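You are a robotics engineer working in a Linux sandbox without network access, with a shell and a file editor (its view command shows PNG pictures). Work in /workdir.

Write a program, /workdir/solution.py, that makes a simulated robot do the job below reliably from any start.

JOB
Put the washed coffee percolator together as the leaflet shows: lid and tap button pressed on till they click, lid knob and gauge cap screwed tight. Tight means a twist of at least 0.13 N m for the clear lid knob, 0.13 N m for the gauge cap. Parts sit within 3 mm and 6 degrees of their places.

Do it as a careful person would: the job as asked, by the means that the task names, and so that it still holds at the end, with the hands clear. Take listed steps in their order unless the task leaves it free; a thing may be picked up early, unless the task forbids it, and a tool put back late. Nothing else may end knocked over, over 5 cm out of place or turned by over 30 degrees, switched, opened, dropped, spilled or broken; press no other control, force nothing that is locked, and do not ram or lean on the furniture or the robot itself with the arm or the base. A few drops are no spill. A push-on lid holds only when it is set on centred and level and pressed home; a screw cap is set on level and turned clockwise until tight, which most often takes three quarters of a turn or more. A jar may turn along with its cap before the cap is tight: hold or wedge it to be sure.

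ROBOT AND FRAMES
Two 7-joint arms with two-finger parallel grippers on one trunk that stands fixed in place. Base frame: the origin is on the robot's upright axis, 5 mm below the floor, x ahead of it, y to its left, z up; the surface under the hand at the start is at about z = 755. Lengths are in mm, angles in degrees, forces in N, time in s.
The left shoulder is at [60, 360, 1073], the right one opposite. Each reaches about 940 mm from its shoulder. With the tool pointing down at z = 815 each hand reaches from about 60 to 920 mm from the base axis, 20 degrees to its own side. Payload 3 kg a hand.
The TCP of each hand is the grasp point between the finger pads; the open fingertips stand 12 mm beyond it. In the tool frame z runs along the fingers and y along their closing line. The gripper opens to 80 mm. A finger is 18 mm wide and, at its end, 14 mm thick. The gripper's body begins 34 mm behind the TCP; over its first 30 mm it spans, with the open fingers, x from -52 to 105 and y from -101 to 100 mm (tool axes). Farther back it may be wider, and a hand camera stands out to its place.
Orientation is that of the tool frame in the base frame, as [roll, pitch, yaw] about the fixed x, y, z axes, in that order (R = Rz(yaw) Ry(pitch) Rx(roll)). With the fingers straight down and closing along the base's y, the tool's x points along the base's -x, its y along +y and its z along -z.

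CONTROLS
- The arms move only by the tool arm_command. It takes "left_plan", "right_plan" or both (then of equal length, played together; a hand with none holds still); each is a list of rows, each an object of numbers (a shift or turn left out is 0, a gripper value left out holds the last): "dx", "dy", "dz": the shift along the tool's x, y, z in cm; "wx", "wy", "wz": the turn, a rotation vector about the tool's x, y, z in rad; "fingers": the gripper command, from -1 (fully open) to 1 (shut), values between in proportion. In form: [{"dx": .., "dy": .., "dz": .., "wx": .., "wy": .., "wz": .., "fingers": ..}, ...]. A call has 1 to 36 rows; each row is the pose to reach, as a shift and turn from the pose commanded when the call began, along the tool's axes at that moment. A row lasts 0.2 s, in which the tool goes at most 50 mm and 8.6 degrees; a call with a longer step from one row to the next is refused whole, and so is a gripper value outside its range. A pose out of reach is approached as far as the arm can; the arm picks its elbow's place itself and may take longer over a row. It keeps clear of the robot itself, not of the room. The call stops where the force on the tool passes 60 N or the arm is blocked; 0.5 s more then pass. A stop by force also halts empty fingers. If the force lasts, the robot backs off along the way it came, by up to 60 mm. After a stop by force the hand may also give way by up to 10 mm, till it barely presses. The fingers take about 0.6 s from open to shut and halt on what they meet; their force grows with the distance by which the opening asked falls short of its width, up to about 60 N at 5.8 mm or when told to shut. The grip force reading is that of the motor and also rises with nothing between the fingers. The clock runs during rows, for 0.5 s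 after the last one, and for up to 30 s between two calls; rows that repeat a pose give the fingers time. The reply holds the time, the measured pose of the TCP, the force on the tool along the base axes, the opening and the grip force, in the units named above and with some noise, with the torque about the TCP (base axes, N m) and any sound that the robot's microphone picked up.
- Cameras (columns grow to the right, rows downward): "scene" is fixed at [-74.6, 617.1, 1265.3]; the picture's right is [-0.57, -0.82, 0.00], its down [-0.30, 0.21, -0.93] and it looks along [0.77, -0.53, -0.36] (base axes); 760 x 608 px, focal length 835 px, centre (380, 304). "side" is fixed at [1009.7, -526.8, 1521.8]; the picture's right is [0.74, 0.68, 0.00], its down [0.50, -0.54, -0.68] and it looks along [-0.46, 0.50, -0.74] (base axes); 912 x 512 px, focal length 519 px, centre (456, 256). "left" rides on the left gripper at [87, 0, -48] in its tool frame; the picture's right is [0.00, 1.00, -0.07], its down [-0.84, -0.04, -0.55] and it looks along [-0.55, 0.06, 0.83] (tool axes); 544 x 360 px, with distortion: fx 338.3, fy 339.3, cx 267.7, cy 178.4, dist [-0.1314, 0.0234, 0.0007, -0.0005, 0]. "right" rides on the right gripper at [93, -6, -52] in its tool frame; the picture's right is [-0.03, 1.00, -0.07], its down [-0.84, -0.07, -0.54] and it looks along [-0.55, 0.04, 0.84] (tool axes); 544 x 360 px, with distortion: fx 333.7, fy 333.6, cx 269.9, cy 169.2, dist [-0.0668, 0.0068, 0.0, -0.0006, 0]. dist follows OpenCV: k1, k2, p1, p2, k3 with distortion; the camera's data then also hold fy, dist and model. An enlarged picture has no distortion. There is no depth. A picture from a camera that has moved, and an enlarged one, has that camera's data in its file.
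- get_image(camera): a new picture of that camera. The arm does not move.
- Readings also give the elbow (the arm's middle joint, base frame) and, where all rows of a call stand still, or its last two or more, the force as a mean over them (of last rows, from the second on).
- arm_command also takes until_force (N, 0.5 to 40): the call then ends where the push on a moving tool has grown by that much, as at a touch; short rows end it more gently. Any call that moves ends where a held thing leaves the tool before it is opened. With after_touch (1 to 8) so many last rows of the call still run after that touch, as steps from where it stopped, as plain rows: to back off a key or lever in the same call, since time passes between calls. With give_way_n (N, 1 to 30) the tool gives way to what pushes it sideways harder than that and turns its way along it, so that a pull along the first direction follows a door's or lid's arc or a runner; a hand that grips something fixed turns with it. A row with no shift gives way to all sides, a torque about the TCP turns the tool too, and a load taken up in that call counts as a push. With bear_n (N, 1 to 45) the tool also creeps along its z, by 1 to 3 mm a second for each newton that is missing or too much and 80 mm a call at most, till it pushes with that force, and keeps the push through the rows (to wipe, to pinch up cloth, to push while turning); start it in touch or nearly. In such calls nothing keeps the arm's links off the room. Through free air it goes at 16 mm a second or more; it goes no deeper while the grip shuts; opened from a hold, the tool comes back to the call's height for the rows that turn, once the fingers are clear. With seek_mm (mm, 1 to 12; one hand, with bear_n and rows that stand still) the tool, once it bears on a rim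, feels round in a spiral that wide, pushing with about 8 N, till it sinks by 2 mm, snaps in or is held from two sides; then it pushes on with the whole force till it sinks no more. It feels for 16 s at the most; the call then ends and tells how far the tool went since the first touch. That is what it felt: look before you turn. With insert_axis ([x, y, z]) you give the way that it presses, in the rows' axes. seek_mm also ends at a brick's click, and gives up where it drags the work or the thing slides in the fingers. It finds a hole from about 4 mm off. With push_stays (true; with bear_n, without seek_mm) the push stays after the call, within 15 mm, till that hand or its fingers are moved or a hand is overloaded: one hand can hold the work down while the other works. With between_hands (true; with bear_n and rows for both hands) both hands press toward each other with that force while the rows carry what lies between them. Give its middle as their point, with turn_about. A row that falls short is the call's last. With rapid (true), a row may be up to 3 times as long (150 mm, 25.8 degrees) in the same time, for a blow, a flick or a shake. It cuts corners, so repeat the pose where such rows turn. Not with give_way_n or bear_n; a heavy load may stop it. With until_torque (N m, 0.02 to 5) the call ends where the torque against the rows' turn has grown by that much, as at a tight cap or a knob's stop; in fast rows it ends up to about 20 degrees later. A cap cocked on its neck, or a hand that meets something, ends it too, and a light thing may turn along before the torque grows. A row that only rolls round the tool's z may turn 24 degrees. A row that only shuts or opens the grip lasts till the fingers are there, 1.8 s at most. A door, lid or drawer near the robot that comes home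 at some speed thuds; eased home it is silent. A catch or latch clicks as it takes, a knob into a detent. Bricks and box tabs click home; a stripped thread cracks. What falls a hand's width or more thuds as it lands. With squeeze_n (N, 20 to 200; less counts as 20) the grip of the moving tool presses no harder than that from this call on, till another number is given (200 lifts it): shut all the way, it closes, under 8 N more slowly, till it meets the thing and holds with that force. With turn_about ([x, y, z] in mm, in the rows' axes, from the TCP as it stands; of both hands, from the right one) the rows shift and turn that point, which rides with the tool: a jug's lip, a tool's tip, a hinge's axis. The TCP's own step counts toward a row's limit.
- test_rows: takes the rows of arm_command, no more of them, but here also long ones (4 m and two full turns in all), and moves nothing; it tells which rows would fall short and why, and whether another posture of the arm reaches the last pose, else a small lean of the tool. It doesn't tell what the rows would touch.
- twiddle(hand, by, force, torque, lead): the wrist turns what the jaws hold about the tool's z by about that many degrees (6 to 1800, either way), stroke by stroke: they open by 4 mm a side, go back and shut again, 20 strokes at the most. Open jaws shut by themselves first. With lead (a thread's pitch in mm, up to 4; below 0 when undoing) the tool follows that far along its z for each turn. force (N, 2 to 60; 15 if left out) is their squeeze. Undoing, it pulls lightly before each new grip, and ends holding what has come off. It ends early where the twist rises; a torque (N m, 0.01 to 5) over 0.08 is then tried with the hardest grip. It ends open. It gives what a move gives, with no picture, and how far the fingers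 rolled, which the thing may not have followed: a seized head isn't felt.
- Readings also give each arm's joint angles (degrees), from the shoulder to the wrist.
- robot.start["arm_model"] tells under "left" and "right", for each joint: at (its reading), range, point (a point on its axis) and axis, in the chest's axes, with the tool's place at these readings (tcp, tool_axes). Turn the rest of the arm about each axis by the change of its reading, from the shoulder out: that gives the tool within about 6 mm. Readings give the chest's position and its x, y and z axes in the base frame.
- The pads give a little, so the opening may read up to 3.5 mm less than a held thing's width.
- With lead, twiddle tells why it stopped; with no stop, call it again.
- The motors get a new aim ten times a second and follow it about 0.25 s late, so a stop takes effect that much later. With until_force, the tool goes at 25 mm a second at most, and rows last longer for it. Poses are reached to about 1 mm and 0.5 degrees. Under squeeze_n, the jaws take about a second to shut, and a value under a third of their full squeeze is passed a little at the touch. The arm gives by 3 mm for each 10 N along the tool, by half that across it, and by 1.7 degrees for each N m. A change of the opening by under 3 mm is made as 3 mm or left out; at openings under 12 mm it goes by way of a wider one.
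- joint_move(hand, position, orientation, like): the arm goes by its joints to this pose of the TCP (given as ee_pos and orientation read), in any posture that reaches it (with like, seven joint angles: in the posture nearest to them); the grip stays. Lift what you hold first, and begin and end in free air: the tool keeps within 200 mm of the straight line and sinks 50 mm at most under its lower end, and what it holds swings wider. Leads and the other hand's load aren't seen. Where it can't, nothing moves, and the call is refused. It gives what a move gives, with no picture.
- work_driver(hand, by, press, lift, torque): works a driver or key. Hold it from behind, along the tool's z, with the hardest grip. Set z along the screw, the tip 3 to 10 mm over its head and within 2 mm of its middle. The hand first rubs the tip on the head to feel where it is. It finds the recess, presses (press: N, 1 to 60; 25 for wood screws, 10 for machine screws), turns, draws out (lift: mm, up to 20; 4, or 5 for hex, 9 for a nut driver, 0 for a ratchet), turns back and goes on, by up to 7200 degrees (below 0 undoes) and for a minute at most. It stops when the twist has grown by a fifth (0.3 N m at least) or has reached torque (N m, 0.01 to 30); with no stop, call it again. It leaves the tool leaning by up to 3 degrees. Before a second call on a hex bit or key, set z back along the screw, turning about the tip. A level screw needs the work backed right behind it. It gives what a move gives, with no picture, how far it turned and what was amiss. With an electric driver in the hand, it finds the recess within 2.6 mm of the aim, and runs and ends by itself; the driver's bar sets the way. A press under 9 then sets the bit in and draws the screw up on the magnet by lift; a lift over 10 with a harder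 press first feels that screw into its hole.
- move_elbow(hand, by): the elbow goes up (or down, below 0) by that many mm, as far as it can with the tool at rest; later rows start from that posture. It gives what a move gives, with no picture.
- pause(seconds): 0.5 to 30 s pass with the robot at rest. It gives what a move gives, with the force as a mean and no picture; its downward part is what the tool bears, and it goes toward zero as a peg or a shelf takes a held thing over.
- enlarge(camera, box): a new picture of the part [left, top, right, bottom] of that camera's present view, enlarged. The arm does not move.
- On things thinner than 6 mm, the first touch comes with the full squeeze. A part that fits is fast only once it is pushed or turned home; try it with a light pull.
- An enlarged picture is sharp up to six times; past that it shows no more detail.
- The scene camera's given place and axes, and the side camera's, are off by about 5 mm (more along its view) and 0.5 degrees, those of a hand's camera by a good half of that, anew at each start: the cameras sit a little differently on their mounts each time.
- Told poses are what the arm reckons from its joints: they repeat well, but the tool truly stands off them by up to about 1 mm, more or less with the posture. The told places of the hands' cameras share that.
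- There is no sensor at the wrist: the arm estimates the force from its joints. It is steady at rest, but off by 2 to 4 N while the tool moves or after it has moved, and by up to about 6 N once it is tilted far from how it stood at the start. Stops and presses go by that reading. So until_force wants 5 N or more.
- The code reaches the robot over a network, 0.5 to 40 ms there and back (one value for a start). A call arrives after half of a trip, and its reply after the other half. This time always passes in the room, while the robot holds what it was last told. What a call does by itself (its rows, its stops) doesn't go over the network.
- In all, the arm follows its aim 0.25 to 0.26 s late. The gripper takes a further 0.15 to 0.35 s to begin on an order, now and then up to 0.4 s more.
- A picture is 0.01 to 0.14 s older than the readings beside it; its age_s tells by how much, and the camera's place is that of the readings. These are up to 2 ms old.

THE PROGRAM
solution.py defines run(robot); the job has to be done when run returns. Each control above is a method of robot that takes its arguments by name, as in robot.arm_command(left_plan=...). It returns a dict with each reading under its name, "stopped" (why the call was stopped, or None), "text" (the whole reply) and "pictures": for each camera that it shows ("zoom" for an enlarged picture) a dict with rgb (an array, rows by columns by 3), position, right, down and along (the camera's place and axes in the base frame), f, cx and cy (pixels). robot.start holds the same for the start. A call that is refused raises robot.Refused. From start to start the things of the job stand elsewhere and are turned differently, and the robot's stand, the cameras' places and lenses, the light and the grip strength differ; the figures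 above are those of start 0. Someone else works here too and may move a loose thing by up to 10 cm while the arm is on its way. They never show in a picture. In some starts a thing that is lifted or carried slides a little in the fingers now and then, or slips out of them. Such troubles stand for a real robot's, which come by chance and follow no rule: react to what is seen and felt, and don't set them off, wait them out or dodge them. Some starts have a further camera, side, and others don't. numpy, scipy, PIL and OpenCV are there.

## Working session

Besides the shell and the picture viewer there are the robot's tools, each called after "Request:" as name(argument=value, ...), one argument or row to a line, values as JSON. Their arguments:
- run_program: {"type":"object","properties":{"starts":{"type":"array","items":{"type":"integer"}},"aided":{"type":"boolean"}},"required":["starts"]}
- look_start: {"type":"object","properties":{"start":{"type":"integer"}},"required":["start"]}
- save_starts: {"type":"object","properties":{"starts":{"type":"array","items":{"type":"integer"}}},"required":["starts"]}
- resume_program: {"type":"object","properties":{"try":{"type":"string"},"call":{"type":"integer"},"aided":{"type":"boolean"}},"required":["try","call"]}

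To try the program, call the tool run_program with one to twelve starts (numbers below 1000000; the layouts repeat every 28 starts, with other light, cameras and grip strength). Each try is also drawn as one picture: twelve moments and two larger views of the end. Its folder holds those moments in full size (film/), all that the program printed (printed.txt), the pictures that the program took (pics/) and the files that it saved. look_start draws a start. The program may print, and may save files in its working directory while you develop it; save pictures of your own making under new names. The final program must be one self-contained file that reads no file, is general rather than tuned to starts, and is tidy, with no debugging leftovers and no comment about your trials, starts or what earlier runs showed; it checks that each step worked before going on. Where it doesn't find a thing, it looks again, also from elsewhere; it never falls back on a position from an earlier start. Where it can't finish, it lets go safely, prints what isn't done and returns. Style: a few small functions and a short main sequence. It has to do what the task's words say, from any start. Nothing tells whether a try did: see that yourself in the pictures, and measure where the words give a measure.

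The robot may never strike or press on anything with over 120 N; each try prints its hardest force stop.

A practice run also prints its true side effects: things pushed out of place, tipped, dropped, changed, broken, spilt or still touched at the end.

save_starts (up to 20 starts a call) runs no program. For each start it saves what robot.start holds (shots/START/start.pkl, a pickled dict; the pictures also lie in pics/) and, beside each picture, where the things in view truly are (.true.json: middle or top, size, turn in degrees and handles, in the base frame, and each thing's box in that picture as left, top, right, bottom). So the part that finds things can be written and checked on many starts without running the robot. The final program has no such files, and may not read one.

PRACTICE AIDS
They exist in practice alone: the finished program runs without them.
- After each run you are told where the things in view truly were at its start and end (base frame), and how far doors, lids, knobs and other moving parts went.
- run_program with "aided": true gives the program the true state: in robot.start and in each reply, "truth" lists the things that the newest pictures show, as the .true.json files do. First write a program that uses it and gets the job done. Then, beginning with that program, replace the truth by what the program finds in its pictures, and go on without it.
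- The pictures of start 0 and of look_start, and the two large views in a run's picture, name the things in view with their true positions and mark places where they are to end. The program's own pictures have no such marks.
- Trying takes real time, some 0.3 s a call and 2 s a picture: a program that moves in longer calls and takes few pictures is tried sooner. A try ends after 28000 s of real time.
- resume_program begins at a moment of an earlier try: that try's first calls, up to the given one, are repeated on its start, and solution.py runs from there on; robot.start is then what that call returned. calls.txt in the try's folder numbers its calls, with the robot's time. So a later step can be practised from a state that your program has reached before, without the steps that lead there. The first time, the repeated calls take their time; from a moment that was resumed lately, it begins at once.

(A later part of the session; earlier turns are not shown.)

```bash
cd /workdir && ls src dev && wc -l src/* && cat src/a_geo.py src/b_shapes.py
```

```text
dev:
cal.pkl
cal0.py
dbg.py
dbg2.py
e1.py
e2.py
e3.py
e4.py
e5.py
e6.py
e7.py
e8.py
fv.py
leaf.py
lg.sh
lib0.py
m.png
m0.png
m1.png
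mk.sh
mont.py
mount24.pkl
off.py
plan0.py
prof.py
prof2.py
res.py
rs.sh
src_v0
state11.py
sub.py
t1.py
t10.py
t11.py
t12.py
t13.py
t2.py
t3.py
t4.py
t5.py
t6.py
t7.py
t8.py
t9.py
tab.py
truth.py
vis0.py

src:
a_geo.py
b_shapes.py
c_vis.py
d_hand.py
e_bench.py
f_plan.py
g_work.py
  163 src/a_geo.py
   53 src/b_shapes.py
  174 src/c_vis.py
  158 src/d_hand.py
  231 src/e_bench.py
  179 src/f_plan.py
  352 src/g_work.py
 1310 total
"""Put a coffee percolator together.

Every part is a solid of revolution, so it is found by laying its outline on the edges in the
hand cameras' pictures. Lengths are in mm, for a percolator of nominal size; angles in degrees.
"""
import re
from collections import namedtuple
from contextlib import suppress
from copy import copy
from functools import cached_property, lru_cache, partial
from itertools import product
from operator import itemgetter

import cv2
import numpy as np
from scipy.spatial import Delaunay, KDTree
from scipy.spatial.distance import cdist
from scipy.spatial.transform import Rotation

X, Y, UP = np.eye(3)
FINGERS_DOWN = np.diag([-1., 1, -1])
norm = np.linalg.norm
inv = np.linalg.inv
first = itemgetter(0)


class Trouble(Exception):
    """A step did not work."""


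def need(condition, otherwise):
    if not condition:
        raise Trouble(otherwise)


# ------------------------------------------------------------------ geometry

def unit(v):
    return v / (norm(v, axis=-1, keepdims=True) + 1e-12)


def turn(vector):
    return Rotation.from_rotvec(vector, degrees=True).as_matrix()


def heading(angle):
    return turn(angle * UP) @ X


def bearing(v):
    return np.degrees(np.arctan2(v[1], v[0]))


def wrap(angle):
    return (angle + 180) % 360 - 180


def frame(at=(0, 0, 0), axes=np.eye(3)):
    pose = np.eye(4)
    pose[:3, :3], pose[:3, 3] = axes, at
    return pose


def apply(pose, points):
    return points @ pose[:3, :3].T + pose[:3, 3]


def shifted(pose, by):
    return frame(by) @ pose


def grid(*axes):
    return np.stack(np.meshgrid(*axes, indexing="ij"), -1).reshape(-1, len(axes)).astype(float)


def block(*spans):
    """Points that fill a box."""
    return grid(*[np.linspace(low, high, int(high - low) // 6 + 2) for low, high in spans])


def widened(corners, by):
    return corners + by * unit(corners - corners.mean(0))


def within(corners, spots):
    """Which spots lie inside the corners, seen from above."""
    return Delaunay(corners[:, :2]).find_simplex(spots[..., :2]) >= 0


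def between(a, b):
    """The least turn that brings direction a to direction b."""
    return turn(unit(np.cross(a, b)) * np.degrees(np.arccos(np.clip(unit(a) @ unit(b), -1, 1))))


def tilt(pose):
    return np.degrees(np.arccos(np.clip(unit(pose[:3, 2])[2], -1, 1)))


def flipped(shape, pose):
    """The pose turned end over end."""
    return pose @ frame(2 * shape.middle, turn(180 * X))


def attitude(yaw, lean=0, roll=0):
    """Tool axes: fingers down, swung by lean away from the camera's side, then turned by yaw."""
    return Rotation.from_euler("ZYX", [yaw, -lean, roll], degrees=True).as_matrix() @ FINGERS_DOWN


class Shape:
    """A solid of revolution: its (radius, height) profile, and the corners that show as rings.

    lit marks rings whose inside is brighter (1) or darker (-1) than their outside.
    Above the height clear, the solid hides nothing.
    """

    def __init__(self, profile, rings, lit=None, clear=np.inf):
        self.profile, self.rings, self.lit = np.array(profile, float), rings, lit or {}
        self.radius, self.height = self.profile.max(0)
        self.low = self.profile[:, 1].min()
        self.middle = UP * (self.low + self.height) / 2
        self.solid = np.zeros((int(8 * (self.height - self.low)) + 34, int(8 * self.radius) + 18), np.uint8)
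        cv2.fillPoly(self.solid, [np.int32(8 * (self.profile.clip(0, [np.inf, clear]) - [0, self.low - 2]) + .5)], 1)
        self.solid = cv2.erode(self.solid, np.ones((3, 3)))
        skin = np.vstack([np.linspace(a, b, int(norm(b - a) / 8) + 1, endpoint=False)
                          for a, b in zip(self.profile, self.profile[1:])])
        self.cloud = np.array([(r * np.cos(a), r * np.sin(a), z) for r, z in skin
                               for a in np.linspace(0, 2 * np.pi, int(r) + 8)])

    def inside(self, points):
        row = np.clip(8 * (points[..., 2] - self.low + 2) + .5, 0, self.solid.shape[0] - 1)
        col = np.clip(8 * np.hypot(points[..., 0], points[..., 1]) + .5, 0, self.solid.shape[1] - 1)
        return self.solid[row.astype(int), col.astype(int)] > 0

    def outline(self, eye, step):
        """The edges seen from eye, about step radians apart, as rows of point, tangent and lit."""
        sight = eye - self.middle
        rows = self.edges(round(np.arcsin(unit(sight)[2]) * 30) / 30, 1.1 ** round(np.log(norm(sight)) / np.log(1.1)),
                          step)
        spin = turn(bearing(sight) * UP).T
        return np.hstack([rows[:, :3] @ spin, rows[:, 3:6] @ spin, rows[:, 6:]])

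    @lru_cache(5000)
    def edges(self, elevation, distance, step):
        eye, rows = self.middle + distance * (np.cos(elevation) * X + np.sin(elevation) * UP), []

        def add(r, z, a, tangent, lit=0):
            rows.append(np.column_stack(np.broadcast_arrays(r * np.cos(a), r * np.sin(a), z, *tangent, lit)))

        for i in self.rings:
            r, z = self.profile[i]
            a = np.linspace(0, 2 * np.pi, int(np.clip(6.3 * r / step / distance, 8, 90)), endpoint=False)
            add(r, z, a, (-np.sin(a), np.cos(a), 0), self.lit.get(i, 0))
        for (r0, z0), (r1, z1) in zip(self.profile, self.profile[1:]):
            slope = (r1 - r0) / max(z1 - z0, 1e-6)
            cosine = (r0 + slope * (eye[2] - z0)) / eye[0]
            if z1 > z0 and np.hypot(r1 - r0, z1 - z0) > 2.5 and abs(cosine) < 1:
                n = int(np.clip((z1 - z0) * np.cos(elevation) / step / distance, 1, 40))
                z = z0 + (z1 - z0) * (np.arange(n) + .5) / n
                for a in np.arccos(cosine) * np.array([-1, 1]):
                    add(r0 + slope * (z - z0), z, a, (slope * np.cos(a), slope * np.sin(a), 1))
        rows = np.vstack(rows)
        depth = np.arange(.7, 3 * self.radius, .8)[:, None]
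        return rows[~self.inside(rows[:, None, :3] + unit(eye - rows[:, None, :3]) * depth).any(1)]
# ------------------------------------------------------------------ the percolator

RIM = Shape([(67.9, 208.6), (65.3, 208.6)], [0, 1], {0: 1, 1: -1})
BODY = Shape([(0, 45), (67.9, 45), (67.9, 208.6), (65.3, 208.6), (65.3, 50), (0, 50)], [2])
SOCKET = Shape([(0, 0), (10, 0), (10, 19), (6.3, 19), (6.3, 1), (0, 1)], [1, 2, 3])
GAUGE = Shape([(0, 153.7), (12.5, 153.7), (12.5, 171.3), (9.6, 171.3), (9.6, 178.1), (8.8, 179), (6.5, 177.6),
               (6.5, 155), (0, 155)], [1, 2, 3, 4, 6])
TAP = Shape([(0, 28), (5.5, 28), (11.6, 44), (11.6, 73.7), (6.8, 73.7), (6.8, 82), (5.4, 83.5), (0, 83.5)],
            [1, 3, 4, 5, 6])
STEM = Shape([(0, 0), (17.5, 0), (19.4, 1.4), (19.4, 7.3), (4.9, 15.1), (4.9, 63.7), (9.7, 67.5), (9.7, 69.5),
              (4.9, 69.5), (4.9, 158.8), (2.8, 160.9), (0, 160.9)], [2, 7, 10])
SPRING = Shape([(6.8, 0), (8.5, 0), (8.5, 18.6), (6.8, 18.2)], [1, 2, 3])
COLLAR = Shape([(0, 0), (13.5, 0), (13.4, 9.6), (6.5, 9.6), (5.6, 8.6), (5.6, .5), (0, .5)], [1, 2, 3, 4])
BASKET = Shape([(0, 0), (50.5, .5), (50.5, 41.6), (48, 41.6), (48, 2.8), (8.6, 2.8), (8.6, 42), (5.7, 42),
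                (5.7, 3), (0, 3)], [1, 2, 3, 5, 6, 7])
SPREADER = Shape([(0, 0), (52.3, 0), (52.3, 2.8), (10.5, 2.8), (10.5, 17.4), (5.7, 17.4), (5.7, 1), (0, 1)],
                 [1, 2, 3, 4, 5])
LID = Shape([(0, 0), (64.8, 0), (64.8, 7.4), (70.8, 7.4), (70.8, 10.2), (20.1, 11.6), (20.1, 25.3), (14.4, 25.3),
             (14.4, 32.5), (11.6, 33.4), (11.6, 20), (0, 20)], [3, 4, 5, 6, 7, 8, 9])
KNOB = Shape([(0, 0), (17.8, 0), (18.2, 9.3), (15, 9.3), (18.3, 9.3), (18.5, 17.9), (17.6, 21), (15.9, 23.8),
              (12.8, 26.4), (9, 28.2), (0, 29.3)], [1, 2, 3], clear=9.3)
TUBE = Shape([(0, 0), (5.8, 0), (5.8, 131), (4.8, 132), (0, 132)], [1, 2, 3])
CAP = Shape([(0, 0), (13.4, 0), (13.4, 23.3), (13.1, 25.6), (11.7, 27.1), (0, 27.1)], [1, 3, 4])
BUTTON = Shape([(0, 0), (12.6, 0), (12.6, 19.4), (0, 22.3)], [1, 2])


COVER = Shape(LID.profile + [0, 201.4], LID.rings)
GREEN, TINTS = (-.5, 1, -.5), {BUTTON: (5, -5, 0), COLLAR: (5, 0, -5)}

# The pot's frame has its origin on the table and its x axis toward the tap.
CENTRE, AT_GAUGE, AT_TAP, HANDLE = np.zeros(3), 97.4 * heading(42.8), 113 * X, 97.3
POT = [Shape([(76, 0), (76, 50), (68, 50), (68, 208.6), (65, 208.6)], []).cloud,
       *[block((68, 100), (-28, 28), (171, 182)) @ turn(side * UP) for side in (-HANDLE, HANDLE)],
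       np.vstack([TAP.cloud + AT_TAP, block((76, 105), (-9, 9), (45, 65))]),
       np.vstack([GAUGE.cloud + AT_GAUGE, SPRING.cloud + .8 * AT_GAUGE + 152 * UP]),
       np.vstack([BUTTON.cloud + share * AT_GAUGE + 51 * UP for share in (.8, 1)])]
LEAFLET = grid([0], range(-230, 231, 10), range(-16, 330, 8))
LEAFLET[:, 0] = .53 * LEAFLET[:, 2].clip(0)

# grip: the grasp point's height over the part's base, and width: the part's width there. site and mark: where on
# the pot it goes, and what shows that place. mouth, rest and seat: the heights of its base as it meets the pot, when
# it is set on, and when it is home. fastened: whether it is pressed or screwed home. tilts: how it may lie.
Part = namedtuple("Part", "name shape grip width site mark mouth rest seat fastened tilts")
PARTS = [Part("pump stem", STEM, 151, 10, CENTRE, RIM, 209, 45, 45, False, (96, 90, 82, 73)),
         Part("basket spring", SPRING, 16, 17, CENTRE, RIM, 206, 114.5, 114.5, False, (90,)),
         Part("brass collar", COLLAR, 13, 27, CENTRE, RIM, 206, 134, 134, False, (90,)),
         Part("coffee basket", BASKET, 42, 17, CENTRE, RIM, 206, 144, 144, False, (90,)),
         Part("spreader plate", SPREADER, 17, 21, CENTRE, RIM, 206, 186, 186, False, ()),
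         Part("lid", LID, 25, 41, CENTRE, RIM, 209, 202.3, 201, True, ()),
         Part("lid knob", KNOB, 15, 37, CENTRE, COVER, 234, 233.6, 226.7, True, (90, 180)),
         Part("gauge tube", TUBE, 126, 12, AT_GAUGE, GAUGE, 179, 68, 60.5, False, (90, 85)),
         Part("gauge cap", CAP, 23, 27, AT_GAUGE, GAUGE, 193, 177.5, 171.3, True, (90, 180)),
         Part("tap button", BUTTON, 18, 25, AT_TAP, TAP, 84, 75.5, 73.7, True, (90, 180))]
```

```bash
cd /workdir && cat src/c_vis.py
```

```text
# ------------------------------------------------------------------ seeing

class View:
    """A hand camera's picture with its colour gradients."""

    def __init__(self, picture, hand):
        self.rgb, self.f, self.hand = picture["rgb"], picture["f"], hand
        self.centre, self.size = np.array([picture["cx"], picture["cy"]]) - .5, np.array(self.rgb.shape[1::-1])
        self.given = camera_pose(picture)
        smooth = cv2.GaussianBlur(22 * np.sqrt(np.float32(self.rgb) + 30), (0, 0), 1)
        self.gx, self.gy = (cv2.Sobel(smooth, -1, dx, 1 - dx) / 8 for dx in (1, 0))
        self.noise = max(.25, np.percentile(np.sqrt((self.gx ** 2 + self.gy ** 2).sum(2)), 25))
        self.open = np.pad(np.ones(self.size[::-1] - 6, np.uint8), 3)

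    @property
    def camera(self):
        """The transform from the base frame to the camera's."""
        return inv(shifted(self.given @ self.hand.mount, self.hand.bias))

    def pixels(self, points):
        """Where points, given in the camera's frame, show."""
        return self.centre + self.f * points[..., :2] / np.maximum(points[..., 2:], 1)

    def index(self, pixels):
        return tuple(np.clip(pixels[..., k] + .5, 0, self.size[k] - 1).astype(int) for k in (1, 0))

    def shown(self, points):
        """The share of these points of the base frame that can be seen."""
        return self.open[self.index(self.pixels(apply(self.camera, points)))].mean()

    def cover(self, points):
        """Leave out the part of the picture that a known thing fills."""
        hull = cv2.convexHull(np.int32(self.pixels(apply(self.camera, points)).clip(-9999, 9999)))
        cv2.polylines(cv2.fillConvexPoly(self.open, hull, 0), [hull], True, 0, 7)

    def colours(self, points):
        """The shares of red, green and blue at points of the base frame; zero where they do not show."""
        index = self.index(self.pixels(apply(self.camera, points)))
        rgb = cv2.blur(self.rgb, (3, 3))[index] + 8.
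        return rgb / rgb.sum(-1, keepdims=True) * self.open[index][..., None]

    def outline(self, shape, pose, spacing=5):
        """The edge rows of a shape at pose, in the camera's frame, spacing pixels apart."""
        return shape.outline(inv(pose)[:3, 3], spacing / self.f)

    def trace(self, rows, pose):
        """Pixels and normals of edge rows."""
        pixels = self.pixels(apply(pose, rows[:, :3]))
        along = self.pixels(apply(pose, rows[:, :3] + .1 * rows[:, 3:6])) - pixels
        return pixels, unit(along)[:, ::-1] * [1, -1]

    def strength(self, across, along):
        """How surely, from 0 to 1, there is an edge with these gradients across and along it."""
        aligned = np.clip((across ** 2 - 3 * along ** 2) / (across ** 2 + along ** 2 + 1e-6), 0, 1)
        return aligned * across ** 2 / (across ** 2 + 9 * self.noise ** 2) * np.sqrt(across / (across + 4))

    def edges(self, pixels, normals, lit, reach):
        """Offsets and strengths of the edges met along each normal."""
        steps = np.arange(-reach, reach + .1, .5)
        spots = np.float32(pixels[:, None] + steps[:, None] * normals[:, None])
        gx, gy = (cv2.remap(g, spots, None, cv2.INTER_CUBIC) for g in (self.gx, self.gy))
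        nx, ny = normals.T[:, :, None, None]
        slope = gx * nx + gy * ny
        across, along = norm(slope, axis=2), norm(gx * ny - gy * nx, axis=2)[:, 1:-1]
        before, here, after = across[:, :-2], across[:, 1:-1], across[:, 2:]
        peak = (here > before) & (here >= after) & (slope.sum(2)[:, 1:-1] * lit[:, None] >= 0)
        offset = steps[1:-1] + peak * .25 * (before - after) / np.minimum(before - 2 * here + after, -1e-6)
        return offset, peak * self.strength(here, along)

    @cached_property
    def ridges(self):
        """For 12 normals, how much more each pixel is an edge than its surroundings are."""
        slopes = [norm(self.gx * nx + self.gy * ny, axis=2) for nx, ny, _ in map(heading, range(0, 180, 15))]
        maps = [self.strength(slopes[k], slopes[k - 6]) for k in range(12)]
        return np.float16([cv2.GaussianBlur(m, (0, 0), .8) - cv2.GaussianBlur(m, (0, 0), 12) for m in maps])

    def match(self, rows, pose, shifts):
        """How well edge rows lie on the picture's edges, for each shift of their pose in the base frame."""
        camera = self.camera
        normals = self.trace(rows, camera @ pose)[1]
        row, col = self.index(self.pixels(apply(camera @ pose, rows[:, :3]) + (shifts @ camera[:3, :3].T)[:, None]))
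        ridges = np.float32(self.ridges[np.rint(bearing(normals.T) / 15).astype(int) % 12, row, col])
        return (ridges * self.open[row, col]).mean(1)


def camera_pose(picture):
    return frame(picture["position"], np.column_stack([picture[k] for k in ("right", "down", "along")]))


def sweep(views, shape, pose, shifts):
    """How well a shape shows in each view, for each shift of its pose."""
    scores = np.zeros((len(views), len(shifts)))
    tiles = shifts[:, :2] // 100 @ [1000, 1]
    for tile in np.unique(tiles):
        group = shifts[tiles == tile]
        there = shifted(pose, group.mean(0))
        for view, score in zip(views, scores):
            if view.shown(group + apply(pose, shape.middle)) or view.shown(apply(there, shape.cloud[::9])):
                rows = view.outline(shape, view.camera @ there, 3)
                score[tiles == tile] = view.match(rows[::len(rows) // 90 + 1], there, group - group.mean(0))
    return scores


def peaks(scores, spots, count, apart=15):
    """The indices of the best spots that lie apart from each other."""
    scores, best = scores.copy(), []
    for _ in range(count):
        best.append(scores.argmax())
        scores[norm(spots - spots[best[-1]], axis=1) < apart] = -9
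    return best


def adjust(scene, x, slack):
    """Lay outlines on the pictures' edges, starting up to about slack pixels off.

    scene(x) lists (view, shape, pose in the camera's frame) for the unknowns x, each expected
    within about 1 of zero. Returns x and, for each entry, the share of its outline that is found.
    """
    count = len(x)
    for step, blur in enumerate(np.geomspace(slack, .7, 9)):
        entries = scene(x)
        if step % 4 == 0:
            outlines = [view.outline(shape, pose) for view, shape, pose in entries]
        nudged = [scene(x + dx) for dx in 1e-3 * np.eye(count)]
        terms = []
        for i, ((view, _, pose), rows) in enumerate(zip(entries, outlines)):
            pixels, normals = view.trace(rows, pose)
            offset, strength = view.edges(pixels, normals, rows[:, 6], round(3 * blur) + 2)
            moved = np.array([view.pixels(apply(other[i][2], rows[:, :3])) for other in nudged])
            shown = view.open[view.index(pixels)]
            terms.append((offset, strength * shown[:, None], 1e3 * ((moved - pixels) * normals).sum(2).T,
                          shown, np.full(len(rows), i)))
        offset, strength, rate, shown, entry = map(np.concatenate, zip(*terms))
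        dx = np.zeros(count)
        for _ in range(6):
            pull = strength * np.exp(-.5 * ((offset - (rate @ dx)[:, None]) / blur) ** 2)
            total = pull.sum(1)
            found = total / (total + .15)
            weighted = rate.T * found / (4 * blur ** 2)
            aim = (pull * offset).sum(1) / (total + 1e-9)
            dx = np.linalg.solve(weighted @ rate + np.eye(count), weighted @ aim - x)
        x = x + dx
    return x, np.bincount(entry, found) / np.maximum(np.bincount(entry, shown), 10)


def fit(views, shape, pose, freedom, about=None):
    """Find a shape near a pose. freedom: the likely shifts and turns, in the frame about."""
    about = frame(apply(pose, shape.middle)) if about is None else about
    basis = np.diag(np.pad(freedom, (0, 6 - len(freedom))))[np.flatnonzero(freedom)]
    cameras, local = [view.camera for view in views], inv(about) @ pose

    def placed(x):
        move = x @ basis
        return about @ frame(move[:3], turn(move[3:])) @ local

    trials = grid(*[np.linspace(-3, 3, 2 * min(int(4 * f), 12) + 1) * f * (f >= .25) for f in freedom[:3]])
    starts = trials @ np.linalg.pinv(basis)[:3]
    scores = sweep(views, shape, pose, trials @ about[:3, :3].T).mean(0) * (1 - .03 * (starts ** 2).sum(1))
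    x, found = adjust(lambda x: [(v, shape, c @ placed(x)) for v, c in zip(views, cameras)], starts[scores.argmax()], 4)
    return placed(x), found


def fit_resting(views, shape, pose, spread, ground):
    """Find a part near a pose: level on the ground, if it stands and does not show clearly better otherwise."""
    seen, found = fit(views, shape, pose, [spread, spread, 2.5, 4, 4, 4])
    if not 45 < tilt(pose) < 135:
        level = frame(pose[:3, 3], between(pose[:3, 2], pose[:3, 2] * UP) @ pose[:3, :3])
        level = shifted(level, (ground - apply(level, shape.cloud)[:, 2].min()) * UP)
        level, shown = fit(views, shape, level, [spread, spread, .5])
        if shown.mean() > .87 * found.mean():
            return level, shown
    return seen, found
```

```bash
cd /workdir && cat src/d_hand.py src/e_bench.py
```

```text
# ------------------------------------------------------------------ hands

# A part in the fingers: its pose in the tool's frame, and the pose that it was taken from.
Load = namedtuple("Load", "part held taken")


class Hand:
    """One arm with its gripper and camera."""

    def __init__(self, robot, side):
        self.robot, self.side, self.sign = robot, side, 1 if side == "left" else -1
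        self.shoulder = robot.start["chest position"] + np.array(robot.start["arm_model"][side]["point"][0])
        self.mount, self.bias, self.way, self.load = np.eye(4), np.zeros(3), [], None
        self.sounds, self.sag = [], 0
        self.note(robot.start)
        self.lens = robot.start["pictures"][side]
        self.camera = inv(self.pose) @ camera_pose(self.lens)

    def note(self, reply):
        axes = Rotation.from_euler("xyz", reply[self.side + "_orientation"], degrees=True).as_matrix()
        self.pose = frame(reply[self.side + "_ee_pos"] + self.bias, axes)
        self.at = self.pose[:3, 3]
        self.width = reply[self.side + "_gripper_width"]
        self.torque = reply[self.side + "_ft_torque"][2]
        self.sounds.append(str(reply.get("heard")))
        self.reply = reply
        return reply

    def angles(self, pose):
        """Yaw, lean and roll of a tool pose, with the yaw in the range that the wrist can roll through."""
        axes, easy = pose[:3, :3] @ FINGERS_DOWN, self.easy_yaw(pose)
        lean, roll = bearing([norm(axes[2, 1:]), axes[2, 0]]), bearing(axes[2, :0:-1])
        return np.array([easy + wrap(bearing(axes[:, 0]) - easy), lean, roll])

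    def easy_yaw(self, pose):
        return bearing(pose[:3, 3] - self.shoulder) - 45 * self.sign

    def stretch(self, pose):
        """By how much a tool pose lies beyond the arm's easy reach."""
        wrist = apply(inv(pose), self.shoulder) + 207 * UP
        return np.hypot(np.hypot(*wrist[:2]) - 88, wrist[2]) - 695

    def forearm(self, pose):
        """The wrist's middle and the forearm's direction at a tool pose, with the elbow up."""
        top, fingers = apply(pose, -207 * UP), pose[:3, 2]
        span = top - self.shoulder
        along = turn((np.degrees(np.arccos(min(norm(span) / 800, 1))) + 7) * unit(np.cross(UP, span))) @ unit(span)
        return top - 88 * unit(along - fingers * (along @ fingers)), along

    def command(self, rows, **options):
        try:
            return self.note(self.robot.arm_command(**{self.side + "_plan": rows}, **options))
        except self.robot.Refused as refusal:
            raise Trouble(refusal) from refusal

    def rows(self, poses):
        moves = [inv(self.pose) @ pose for pose in poses]
        values = [[*m[:3, 3] / 10, *Rotation.from_matrix(m[:3, :3]).as_rotvec()] for m in moves]
        return [dict(zip(("dx", "dy", "dz", "wx", "wy", "wz"), row)) for row in np.round(values, 5).tolist()]

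    def line(self, goals, step):
        """Poses at most step mm and a row's turn apart, in straight lines through the goals."""
        stops, poses = [np.r_[pose[:3, 3], self.angles(pose)] for pose in (self.pose, *goals)], []
        for start, end in zip(stops, stops[1:]):
            count = int(max(norm((end - start)[:3]) / step, norm((end - start)[3:]) / 7.5)) + 1
            poses += [frame(p[:3], attitude(*p[3:])) for p in np.linspace(start, end, count + 1)[1:]]
        return poses

    def move(self, *goals, step=40):
        """Go through the goals and come to rest."""
        poses = self.line(goals, step) + [goals[-1]] * 2
        for row in range(0, len(poses), 36):
            stopped = self.command(self.rows(poses[row:row + 36]))["stopped"]
            need(not stopped, stopped)
        need(norm(goals[-1][:3, 3] - self.at) < 8, f"the {self.side} hand fell short")

    def unwind(self, goal):
        """Go to a goal by the joints, if the arm is caught at their limits."""
        angles = Rotation.from_matrix(goal[:3, :3]).as_euler("xyz", degrees=True)
        if "out of reach" in self.reply["text"]:
            with suppress(self.robot.Refused):
                self.note(self.robot.joint_move(hand=self.side, position=goal[:3, 3].tolist(), orientation=angles.tolist(),
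                                                like=self.robot.start[self.side + "_joint angles"]))

    def settle(self, goal):
        for _ in range(3):
            if norm(goal[:3, 3] - self.at) > .35:
                self.move(goal, step=20)

    def feel(self, goal):
        """Go slowly to a goal; tells whether a touch ended the move."""
        return bool(self.command(self.rows(self.line([goal], 3 + norm(goal[:3, 3] - self.at) / 40)),
                                 until_force=6)["stopped"])

    def reach(self, goal, name):
        """Go slowly down to a goal that should be free; a first stop may be noise."""
        touched = self.feel(goal) and self.feel(goal)
        need(self.at[2] < goal[2, 3] + 3, f"something is in the way of the {name}")
        self.settle(shifted(goal, touched * (self.at[2] + 1 - goal[2, 3]) * UP))

    def twist(self, by, step, sink=0, **options):
        """Roll clockwise about the fingers, sinking by so many mm; tells whether a torque ended the move."""
        shares = np.linspace(0, 1, int(abs(by) / step) + 2)[1:]
        rows = [{"wz": float(np.radians(by) * share), "dz": float(sink / 10 * share)} for share in shares]
        return "torque" in str(self.command(rows, **options)["stopped"])

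    def bear(self, force, shift=CENTRE, **options):
        """Push straight down, while shifting. The arm gives as it pushes, and then aims lower than it stands."""
        self.sag = 8 + .75 * force
        rows = self.rows([shifted(self.pose, share * shift) for share in np.linspace(-.4, 1, 15).clip(0)])
        self.command(rows, bear_n=force, insert_axis=(-self.pose[2, :3]).tolist(), **options)

    def leave(self):
        """Go back up the way that the hand came down."""
        if self.sag:
            self.command(self.rows([shifted(self.pose, self.sag * UP)] * 3))
            self.sag = 0
        way, self.way = [pose for pose in self.way[1:] if pose[2, 3] > self.at[2] + 1], []
        if way:
            self.move(shifted(self.pose, min(25, way[0][2, 3] - self.at[2]) * UP), *way, step=30)

    def open(self, width):
        self.command([{"fingers": float(np.clip(1 - width / 40, -1, 1))}] * 2)

    def shut(self, squeeze):
        self.command([{"fingers": 1}] * 2, squeeze_n=squeeze)

    def aimed(self, target, inward, lean, distance, off=(0, 0)):
        """A tool pose within reach whose camera has target at that distance, off its axis by (right, down)."""
        sight = apply(self.camera, distance * unit(np.array([*off, 1])))
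        for more in range(0, 45, 3):
            axes = attitude(-self.sign * inward, lean + more / 2)
            pose = frame(target - axes @ sight + 2 * more * unit(self.shoulder - target), axes)
            if self.stretch(pose) < 0:
                break
        return pose

    def zoom(self, middle, half):
        """A picture of part of the view; its middle and half its size are shares of the whole."""
        middle = np.clip(middle, half, 1 - half)
        box = np.rint([(middle + way * half) * self.lens["rgb"].shape[1::-1] for way in (-1, 1)]).astype(int)
        return View(self.robot.enlarge(camera=self.side, box=box.ravel().tolist())["pictures"]["zoom"], self)

    def mask_fingers(self, *views):
        finger = block((-10, 10), (0, 20), (-34, 12)) + self.width / 2 * Y
        for view, side in product(views, (-1, 1)):
            view.cover(apply(self.pose, finger * [1, side, 1]))

    def look(self, target=None, radius=0):
        """A picture of everything in view, or of the ball round target."""
        if target is None:
            return self.zoom([.5, .5], .5)
        lens, spot = self.lens, apply(inv(self.pose @ self.camera @ self.mount), target)
        size, depth = lens["rgb"].shape[1::-1], max(spot[2], 1)
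        ray = np.clip(spot[:2] / depth, -1, 1)
        pixel = [lens["cx"], lens["cy"]] + lens["f"] * ray * (1 + lens.get("dist", [0])[0] * ray @ ray)
        return self.zoom(pixel / size, np.clip(lens["f"] * radius / depth / size[1], 1 / 12, .5))


# ------------------------------------------------------------------ the work place

class Bench:
    """The hands, and what is known of the pot, the loose parts and what stands round them."""

    def __init__(self, robot):
        self.hands = [Hand(robot, side) for side in ("left", "right")]
        self.pot, self.top, self.middle, self.leaflet, self.trays = frame([650, 0, 755]), RIM, None, None, []
        self.fitted, self.brought, self.loose, self.snags, self.surveys = [], None, {}, [], 0

    @property
    def scale(self):
        return norm(self.pot[:3, 0])

    def place(self, part, height):
        return self.pot @ frame(part.site + height * UP, turn(bearing(part.site) * UP))

    def percolator(self):
        """Clouds of points on the outside of the percolator, as far as it is built."""
        return ([apply(self.pot, cloud) for cloud in POT]
                + [apply(self.place(part, part.seat), part.shape.cloud) for part in self.fitted[5:]])

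    def surroundings(self, but=None):
        """Points on the leaflet, the trays' rims, the loose parts and whatever the fingers have run into."""
        edges = [widened(corners, by) for corners in self.trays for by in (0, -9)]
        rims = [np.linspace(a, b, 60) for corners in edges for a, b in zip(corners, np.roll(corners, 1, 0))]
        loose = [apply(pose, shape.cloud) for shape, pose in self.loose.items() if shape is not but]
        return np.vstack([self.leaflet, *rims, *loose, *self.snags])

    def obstacles(self, but=None):
        return np.vstack([*self.percolator(), self.surroundings(but)])

    def ground(self, spots):
        """The height of the table or the tray under each spot."""
        return self.pot[2, 3] + 4.7 * np.any([within(widened(corners, 9), spots) for corners in self.trays], 0)

    def likely(self, spots):
        """How likely a part is at each spot: less so round the trays than on and between them."""
        return np.where(within(np.vstack(self.trays), spots), 1, .4)

    def inset(self, spot):
        """How far a spot lies inside the part of the table that the trays span."""
        return cv2.pointPolygonTest(cv2.convexHull(np.float32(np.vstack(self.trays)[:, :2])), spot[:2].tolist(), True)

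    def parked(self, hand):
        return hand.aimed(apply(self.pot, 170 * UP), 55, 15, 480)

    def park(self, but=None):
        """Take the hands out of the way, with their cameras on the pot."""
        for hand in sorted(self.hands, key=lambda hand: -hand.at[2]):
            if hand is not but and norm(self.parked(hand)[:3, 3] - hand.at) > 10:
                hand.move(self.parked(hand))

    def other(self, hand):
        return self.hands[hand is self.hands[0]]

    def enter(self, hand, way):
        """Bring a hand to the upper end of a way down, with the other hand making room if it is idle."""
        other = self.other(hand)
        lack = 350 - min((other.at[1] - pose[1, 3]) * other.sign for pose in way)
        if lack > 60 and not other.way:
            other.move(shifted(other.pose, lack * other.sign * Y))
        hand.move(shifted(hand.pose, max(0, way[-1][2, 3] - hand.at[2]) * UP), way[-1])
        hand.way = way


def find_pot(bench):
    """Find the pot from afar."""
    for x, y in (380, 230), (470, 280), (320, 280):
        for hand in bench.hands:
            hand.move(frame([x, y * hand.sign, 1250], attitude(-28 * hand.sign, 7)))
        views = [hand.look() for hand in bench.hands]
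        pot, spots = frame(axes=bench.pot[:3, :3]), grid(range(350, 900, 5), range(-280, 281, 5), range(720, 785, 6))
        scores = sweep(views, BODY if bench.top is RIM else COVER, pot, spots).mean(0)
        bench.pot, found = fit(views, bench.top, shifted(pot, spots[scores.argmax()]), [6, 6, 6])
        if found.mean() > .3:
            return views
    raise Trouble("the pot is not to be seen")


def calibrate(bench):
    """Learn from the pot's rim how the cameras sit on the hands, and the pot's exact place and size."""
    rim, pots, views = apply(bench.pot, RIM.middle), [], []

    def unknowns(x):
        pot = frame(rim + 10 * x[:3], np.eye(3) * (1 + .03 * x[3])) @ frame(-RIM.middle)
        return pot, frame(3 * x[4:7], turn(.4 * x[7:]))

    def scene(x):
        pot, mount = unknowns(x)
        return [(view, RIM, inv(view.given @ mount) @ pot) for view in views if view.hand is hand]

    bench.park()
    for hand in bench.hands:
        for aim in ((-20, 0, 230), (20, 30, 220), (30, 0, 300, (.3 * hand.sign, -.2)), (30, -12, 180),
                    (90, 0, 230, (-.25 * hand.sign, 0))):
            hand.move(hand.aimed(rim, *aim))
            views.append(hand.look(rim, 115))
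        bench.park()
        views.append(hand.look(rim - 40 * UP, 150))
        x, found = adjust(scene, np.zeros(10), 10)
        need(found.mean() > .45, "the pot's rim does not show well")
        pot, hand.mount = unknowns(x)
        pots.append(pot)
    bench.pot = np.mean(pots, 0)
    for hand, pot in zip(bench.hands, pots):
        hand.bias = apply(bench.pot, RIM.middle) - apply(pot, RIM.middle)
        hand.note(hand.reply)
    return views


def find_front(bench, views):
    """Turn the pot's frame so that the tap and the gauge lie where the views show them."""
    turns = np.array([turn(angle * UP) for angle in np.arange(0, 360, .5)])
    scores = sum(sweep(views, shape, bench.pot, turns @ bench.pot[:3, :3] @ site).mean(0)
                 for shape, site in ((GAUGE, AT_GAUGE), (TAP, AT_TAP)))
    bench.pot = bench.pot @ frame(axes=turns[scores.argmax()])


def check_pot(bench):
    """Park the hands and see where the pot stands now."""
    for _ in range(2):
        bench.park()
        views = [hand.look(apply(bench.pot, 150 * UP), 150) for hand in bench.hands]
        fits = {top: fit(views, top, bench.pot, [4, 4, 0]) for top in (RIM, COVER)}
        top = max(fits, key=lambda top: fits[top][1].mean())
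        if fits[top][1].mean() > .3:
            bench.pot, bench.top = fits[top][0], top
            return find_front(bench, views)
        find_pot(bench)
    raise Trouble("the pot does not show well")


def find_leaflet(bench, views):
    """Find the leaflet's stand, which overhangs the table behind the pot, by its front edge."""
    edge, spots = grid([0], range(-170, 171, 10), [0], [0], [1], [0], [0]), grid(range(70, 330), [0], [151])
    poses = [frame(bench.pot[:3, 3], turn(angle * UP)) for angle in np.arange(-14, 14, .5)]
    scores = np.array([np.mean([view.match(edge, pose, spots) for view in views], 0) for pose in poses])
    pose, spot = np.unravel_index(scores.argmax(), scores.shape)
    bench.leaflet = apply(shifted(poses[pose], spots[spot]), LEAFLET)


def find_trays(bench, views):
    """Find the corners of the green trays' rims."""
    corner = bench.middle + [-360, -560, 14]
    spots = corner + 2 * grid(range(380), range(560), [0])
    green = np.sort([view.colours(spots) @ GREEN for view in views], 0)[-2].reshape(380, -1)
    mask = cv2.morphologyEx(np.uint8(green > .6 * np.percentile(green, 90)), cv2.MORPH_OPEN, np.ones((5, 5)))
    mask = cv2.morphologyEx(mask, cv2.MORPH_CLOSE, np.ones((45, 1)), borderValue=0)
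    patches = cv2.findContours(mask, cv2.RETR_EXTERNAL, cv2.CHAIN_APPROX_SIMPLE)[0]
    bench.trays = [corner + cv2.boxPoints(cv2.minAreaRect(patch)) @ [2 * Y, 2 * X]
                   for patch in patches if cv2.contourArea(patch) > 9000]


def rate(stations, shape, pose, shifts):
    """How well a shape shows from the two stations that see it best, for each shift of its pose."""
    scores = np.sort([sweep(views, shape, pose, shifts).max(0) for views in stations], 0)[-2:].mean(0)
    if shape in TINTS:
        spots = shifts[:, None] + apply(pose, shape.middle + 9 * np.array([X, Y, -X, -Y]))
        tint = np.max([view.colours(spots).mean(1) @ TINTS[shape] for views in stations for view in views], 0)
        scores *= tint.clip(.3, 1)
    return scores


def rate_alone(stations, shape, pose, shifts):
    """The same, less what also shows beyond the shape's ends, as the long edges of trays and tables do."""
    beyond = min(shape.height + 12, 145) * pose[:3, 2]
    scores = rate(stations, shape, pose, np.vstack([shifts, shifts + beyond, shifts - beyond])).reshape(3, -1)
    return scores[0] - scores[1:].max(0).clip(0) * (tilt(pose) > 45)


def search(bench, stations, shape, tilts):
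    """The best place for a shape that rests at one of these tilts, with its score."""
    long, candidates, corners = shape.height > 100, [], np.vstack(bench.trays)[:, :2]
    low, high = corners.min(0) - [60, 110], corners.max(0) + [70, 110]
    for slant in tilts:
        lying = slant % 180 > 0
        coarse = [views[:1] if lying and long else views[1:] for views in stations]
        pitch = 4 if lying and long else 2
        spots = grid(*map(np.arange, low, high, [pitch] * 2), [0])
        spots[:, 2] = bench.ground(spots)
        for swing in range(0, 360, 5 if long else 24) if lying else [0]:
            axes = bench.scale * turn(swing * UP) @ turn(slant * Y)
            pose = frame(-axes @ shape.middle * [1, 1, 0] - (shape.cloud @ axes[2]).min() * UP, axes)
            if lying and not swing:
                middles = spots + apply(pose, shape.middle)
                spots = spots[np.max([views[0].colours(middles) @ GREEN for views in stations], 0) < .07]
            near = spots[np.argsort(rate(coarse, shape, pose, spots) * bench.likely(spots))[-100:]]
            scores = rate_alone(coarse, shape, pose, near) * bench.likely(near)
            candidates += [(scores[i], shifted(pose, near[i])) for i in peaks(scores, near, 2 if lying else 5)]
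    results = [(0, None)]
    for _, pose in sorted(candidates, key=first)[-20:]:
        views = [view for views in stations for view in views[1:] if view.shown(apply(pose, shape.cloud)) > .2]
        if views:
            pose, found = fit_resting(views, shape, pose, 1.5, bench.ground(pose[:3, 3]))
            score = rate_alone([views[1:] for views in stations], shape, pose, CENTRE[None])[0]
            results.append((score * found.max() * bench.likely(apply(pose, shape.middle)), pose))
    return max(results, key=first)


def survey(bench, wanted):
    """Look over both sides of the table, from new places each time, and find the loose things."""
    stations = []
    ahead, aside, inward = [(0, 235, 10), (-50, 250, 35), (40, 130, -10), (20, 320, 20)][bench.surveys % 4]
    bench.surveys += 1
    bench.park()
    for hand in bench.hands:
        for aim in (inward, -10, 520), (inward + 70, -8, 450):
            hand.move(hand.aimed(bench.middle + [ahead, aside * hand.sign, 0], *aim))
            stations.append([hand.look(), *map(hand.zoom, grid([.275, .725], [.275, .725]), [.275] * 4)])
            hand.mask_fingers(*stations[-1])
        bench.park()
    views = sum(stations, [])
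    for view, cloud in product(views, [*bench.percolator(), bench.leaflet]):
        view.cover(cloud)
    if len(bench.trays) < 2:
        find_trays(bench, [station[0] for station in stations])
        need(len(bench.trays) > 1, "the trays are not to be seen")
    socket, bench.loose = bench.loose.get(SOCKET), {}
    for shape in LID, STEM, BASKET, SPREADER, TUBE, BUTTON, KNOB, COLLAR, CAP, SOCKET, SPRING:
        if any(part.shape is shape for part in bench.fitted):
            continue
        score, pose = (1, socket) if shape is SOCKET and socket is not None else search(bench, stations, shape, [0])
        if shape is wanted.shape and score < .2:
            score, pose = max((score, pose), search(bench, stations, shape, wanted.tilts), key=first)
        if score > .045:
            bench.loose[shape] = pose
            for view in views:
                view.cover(apply(pose, shape.cloud))
```

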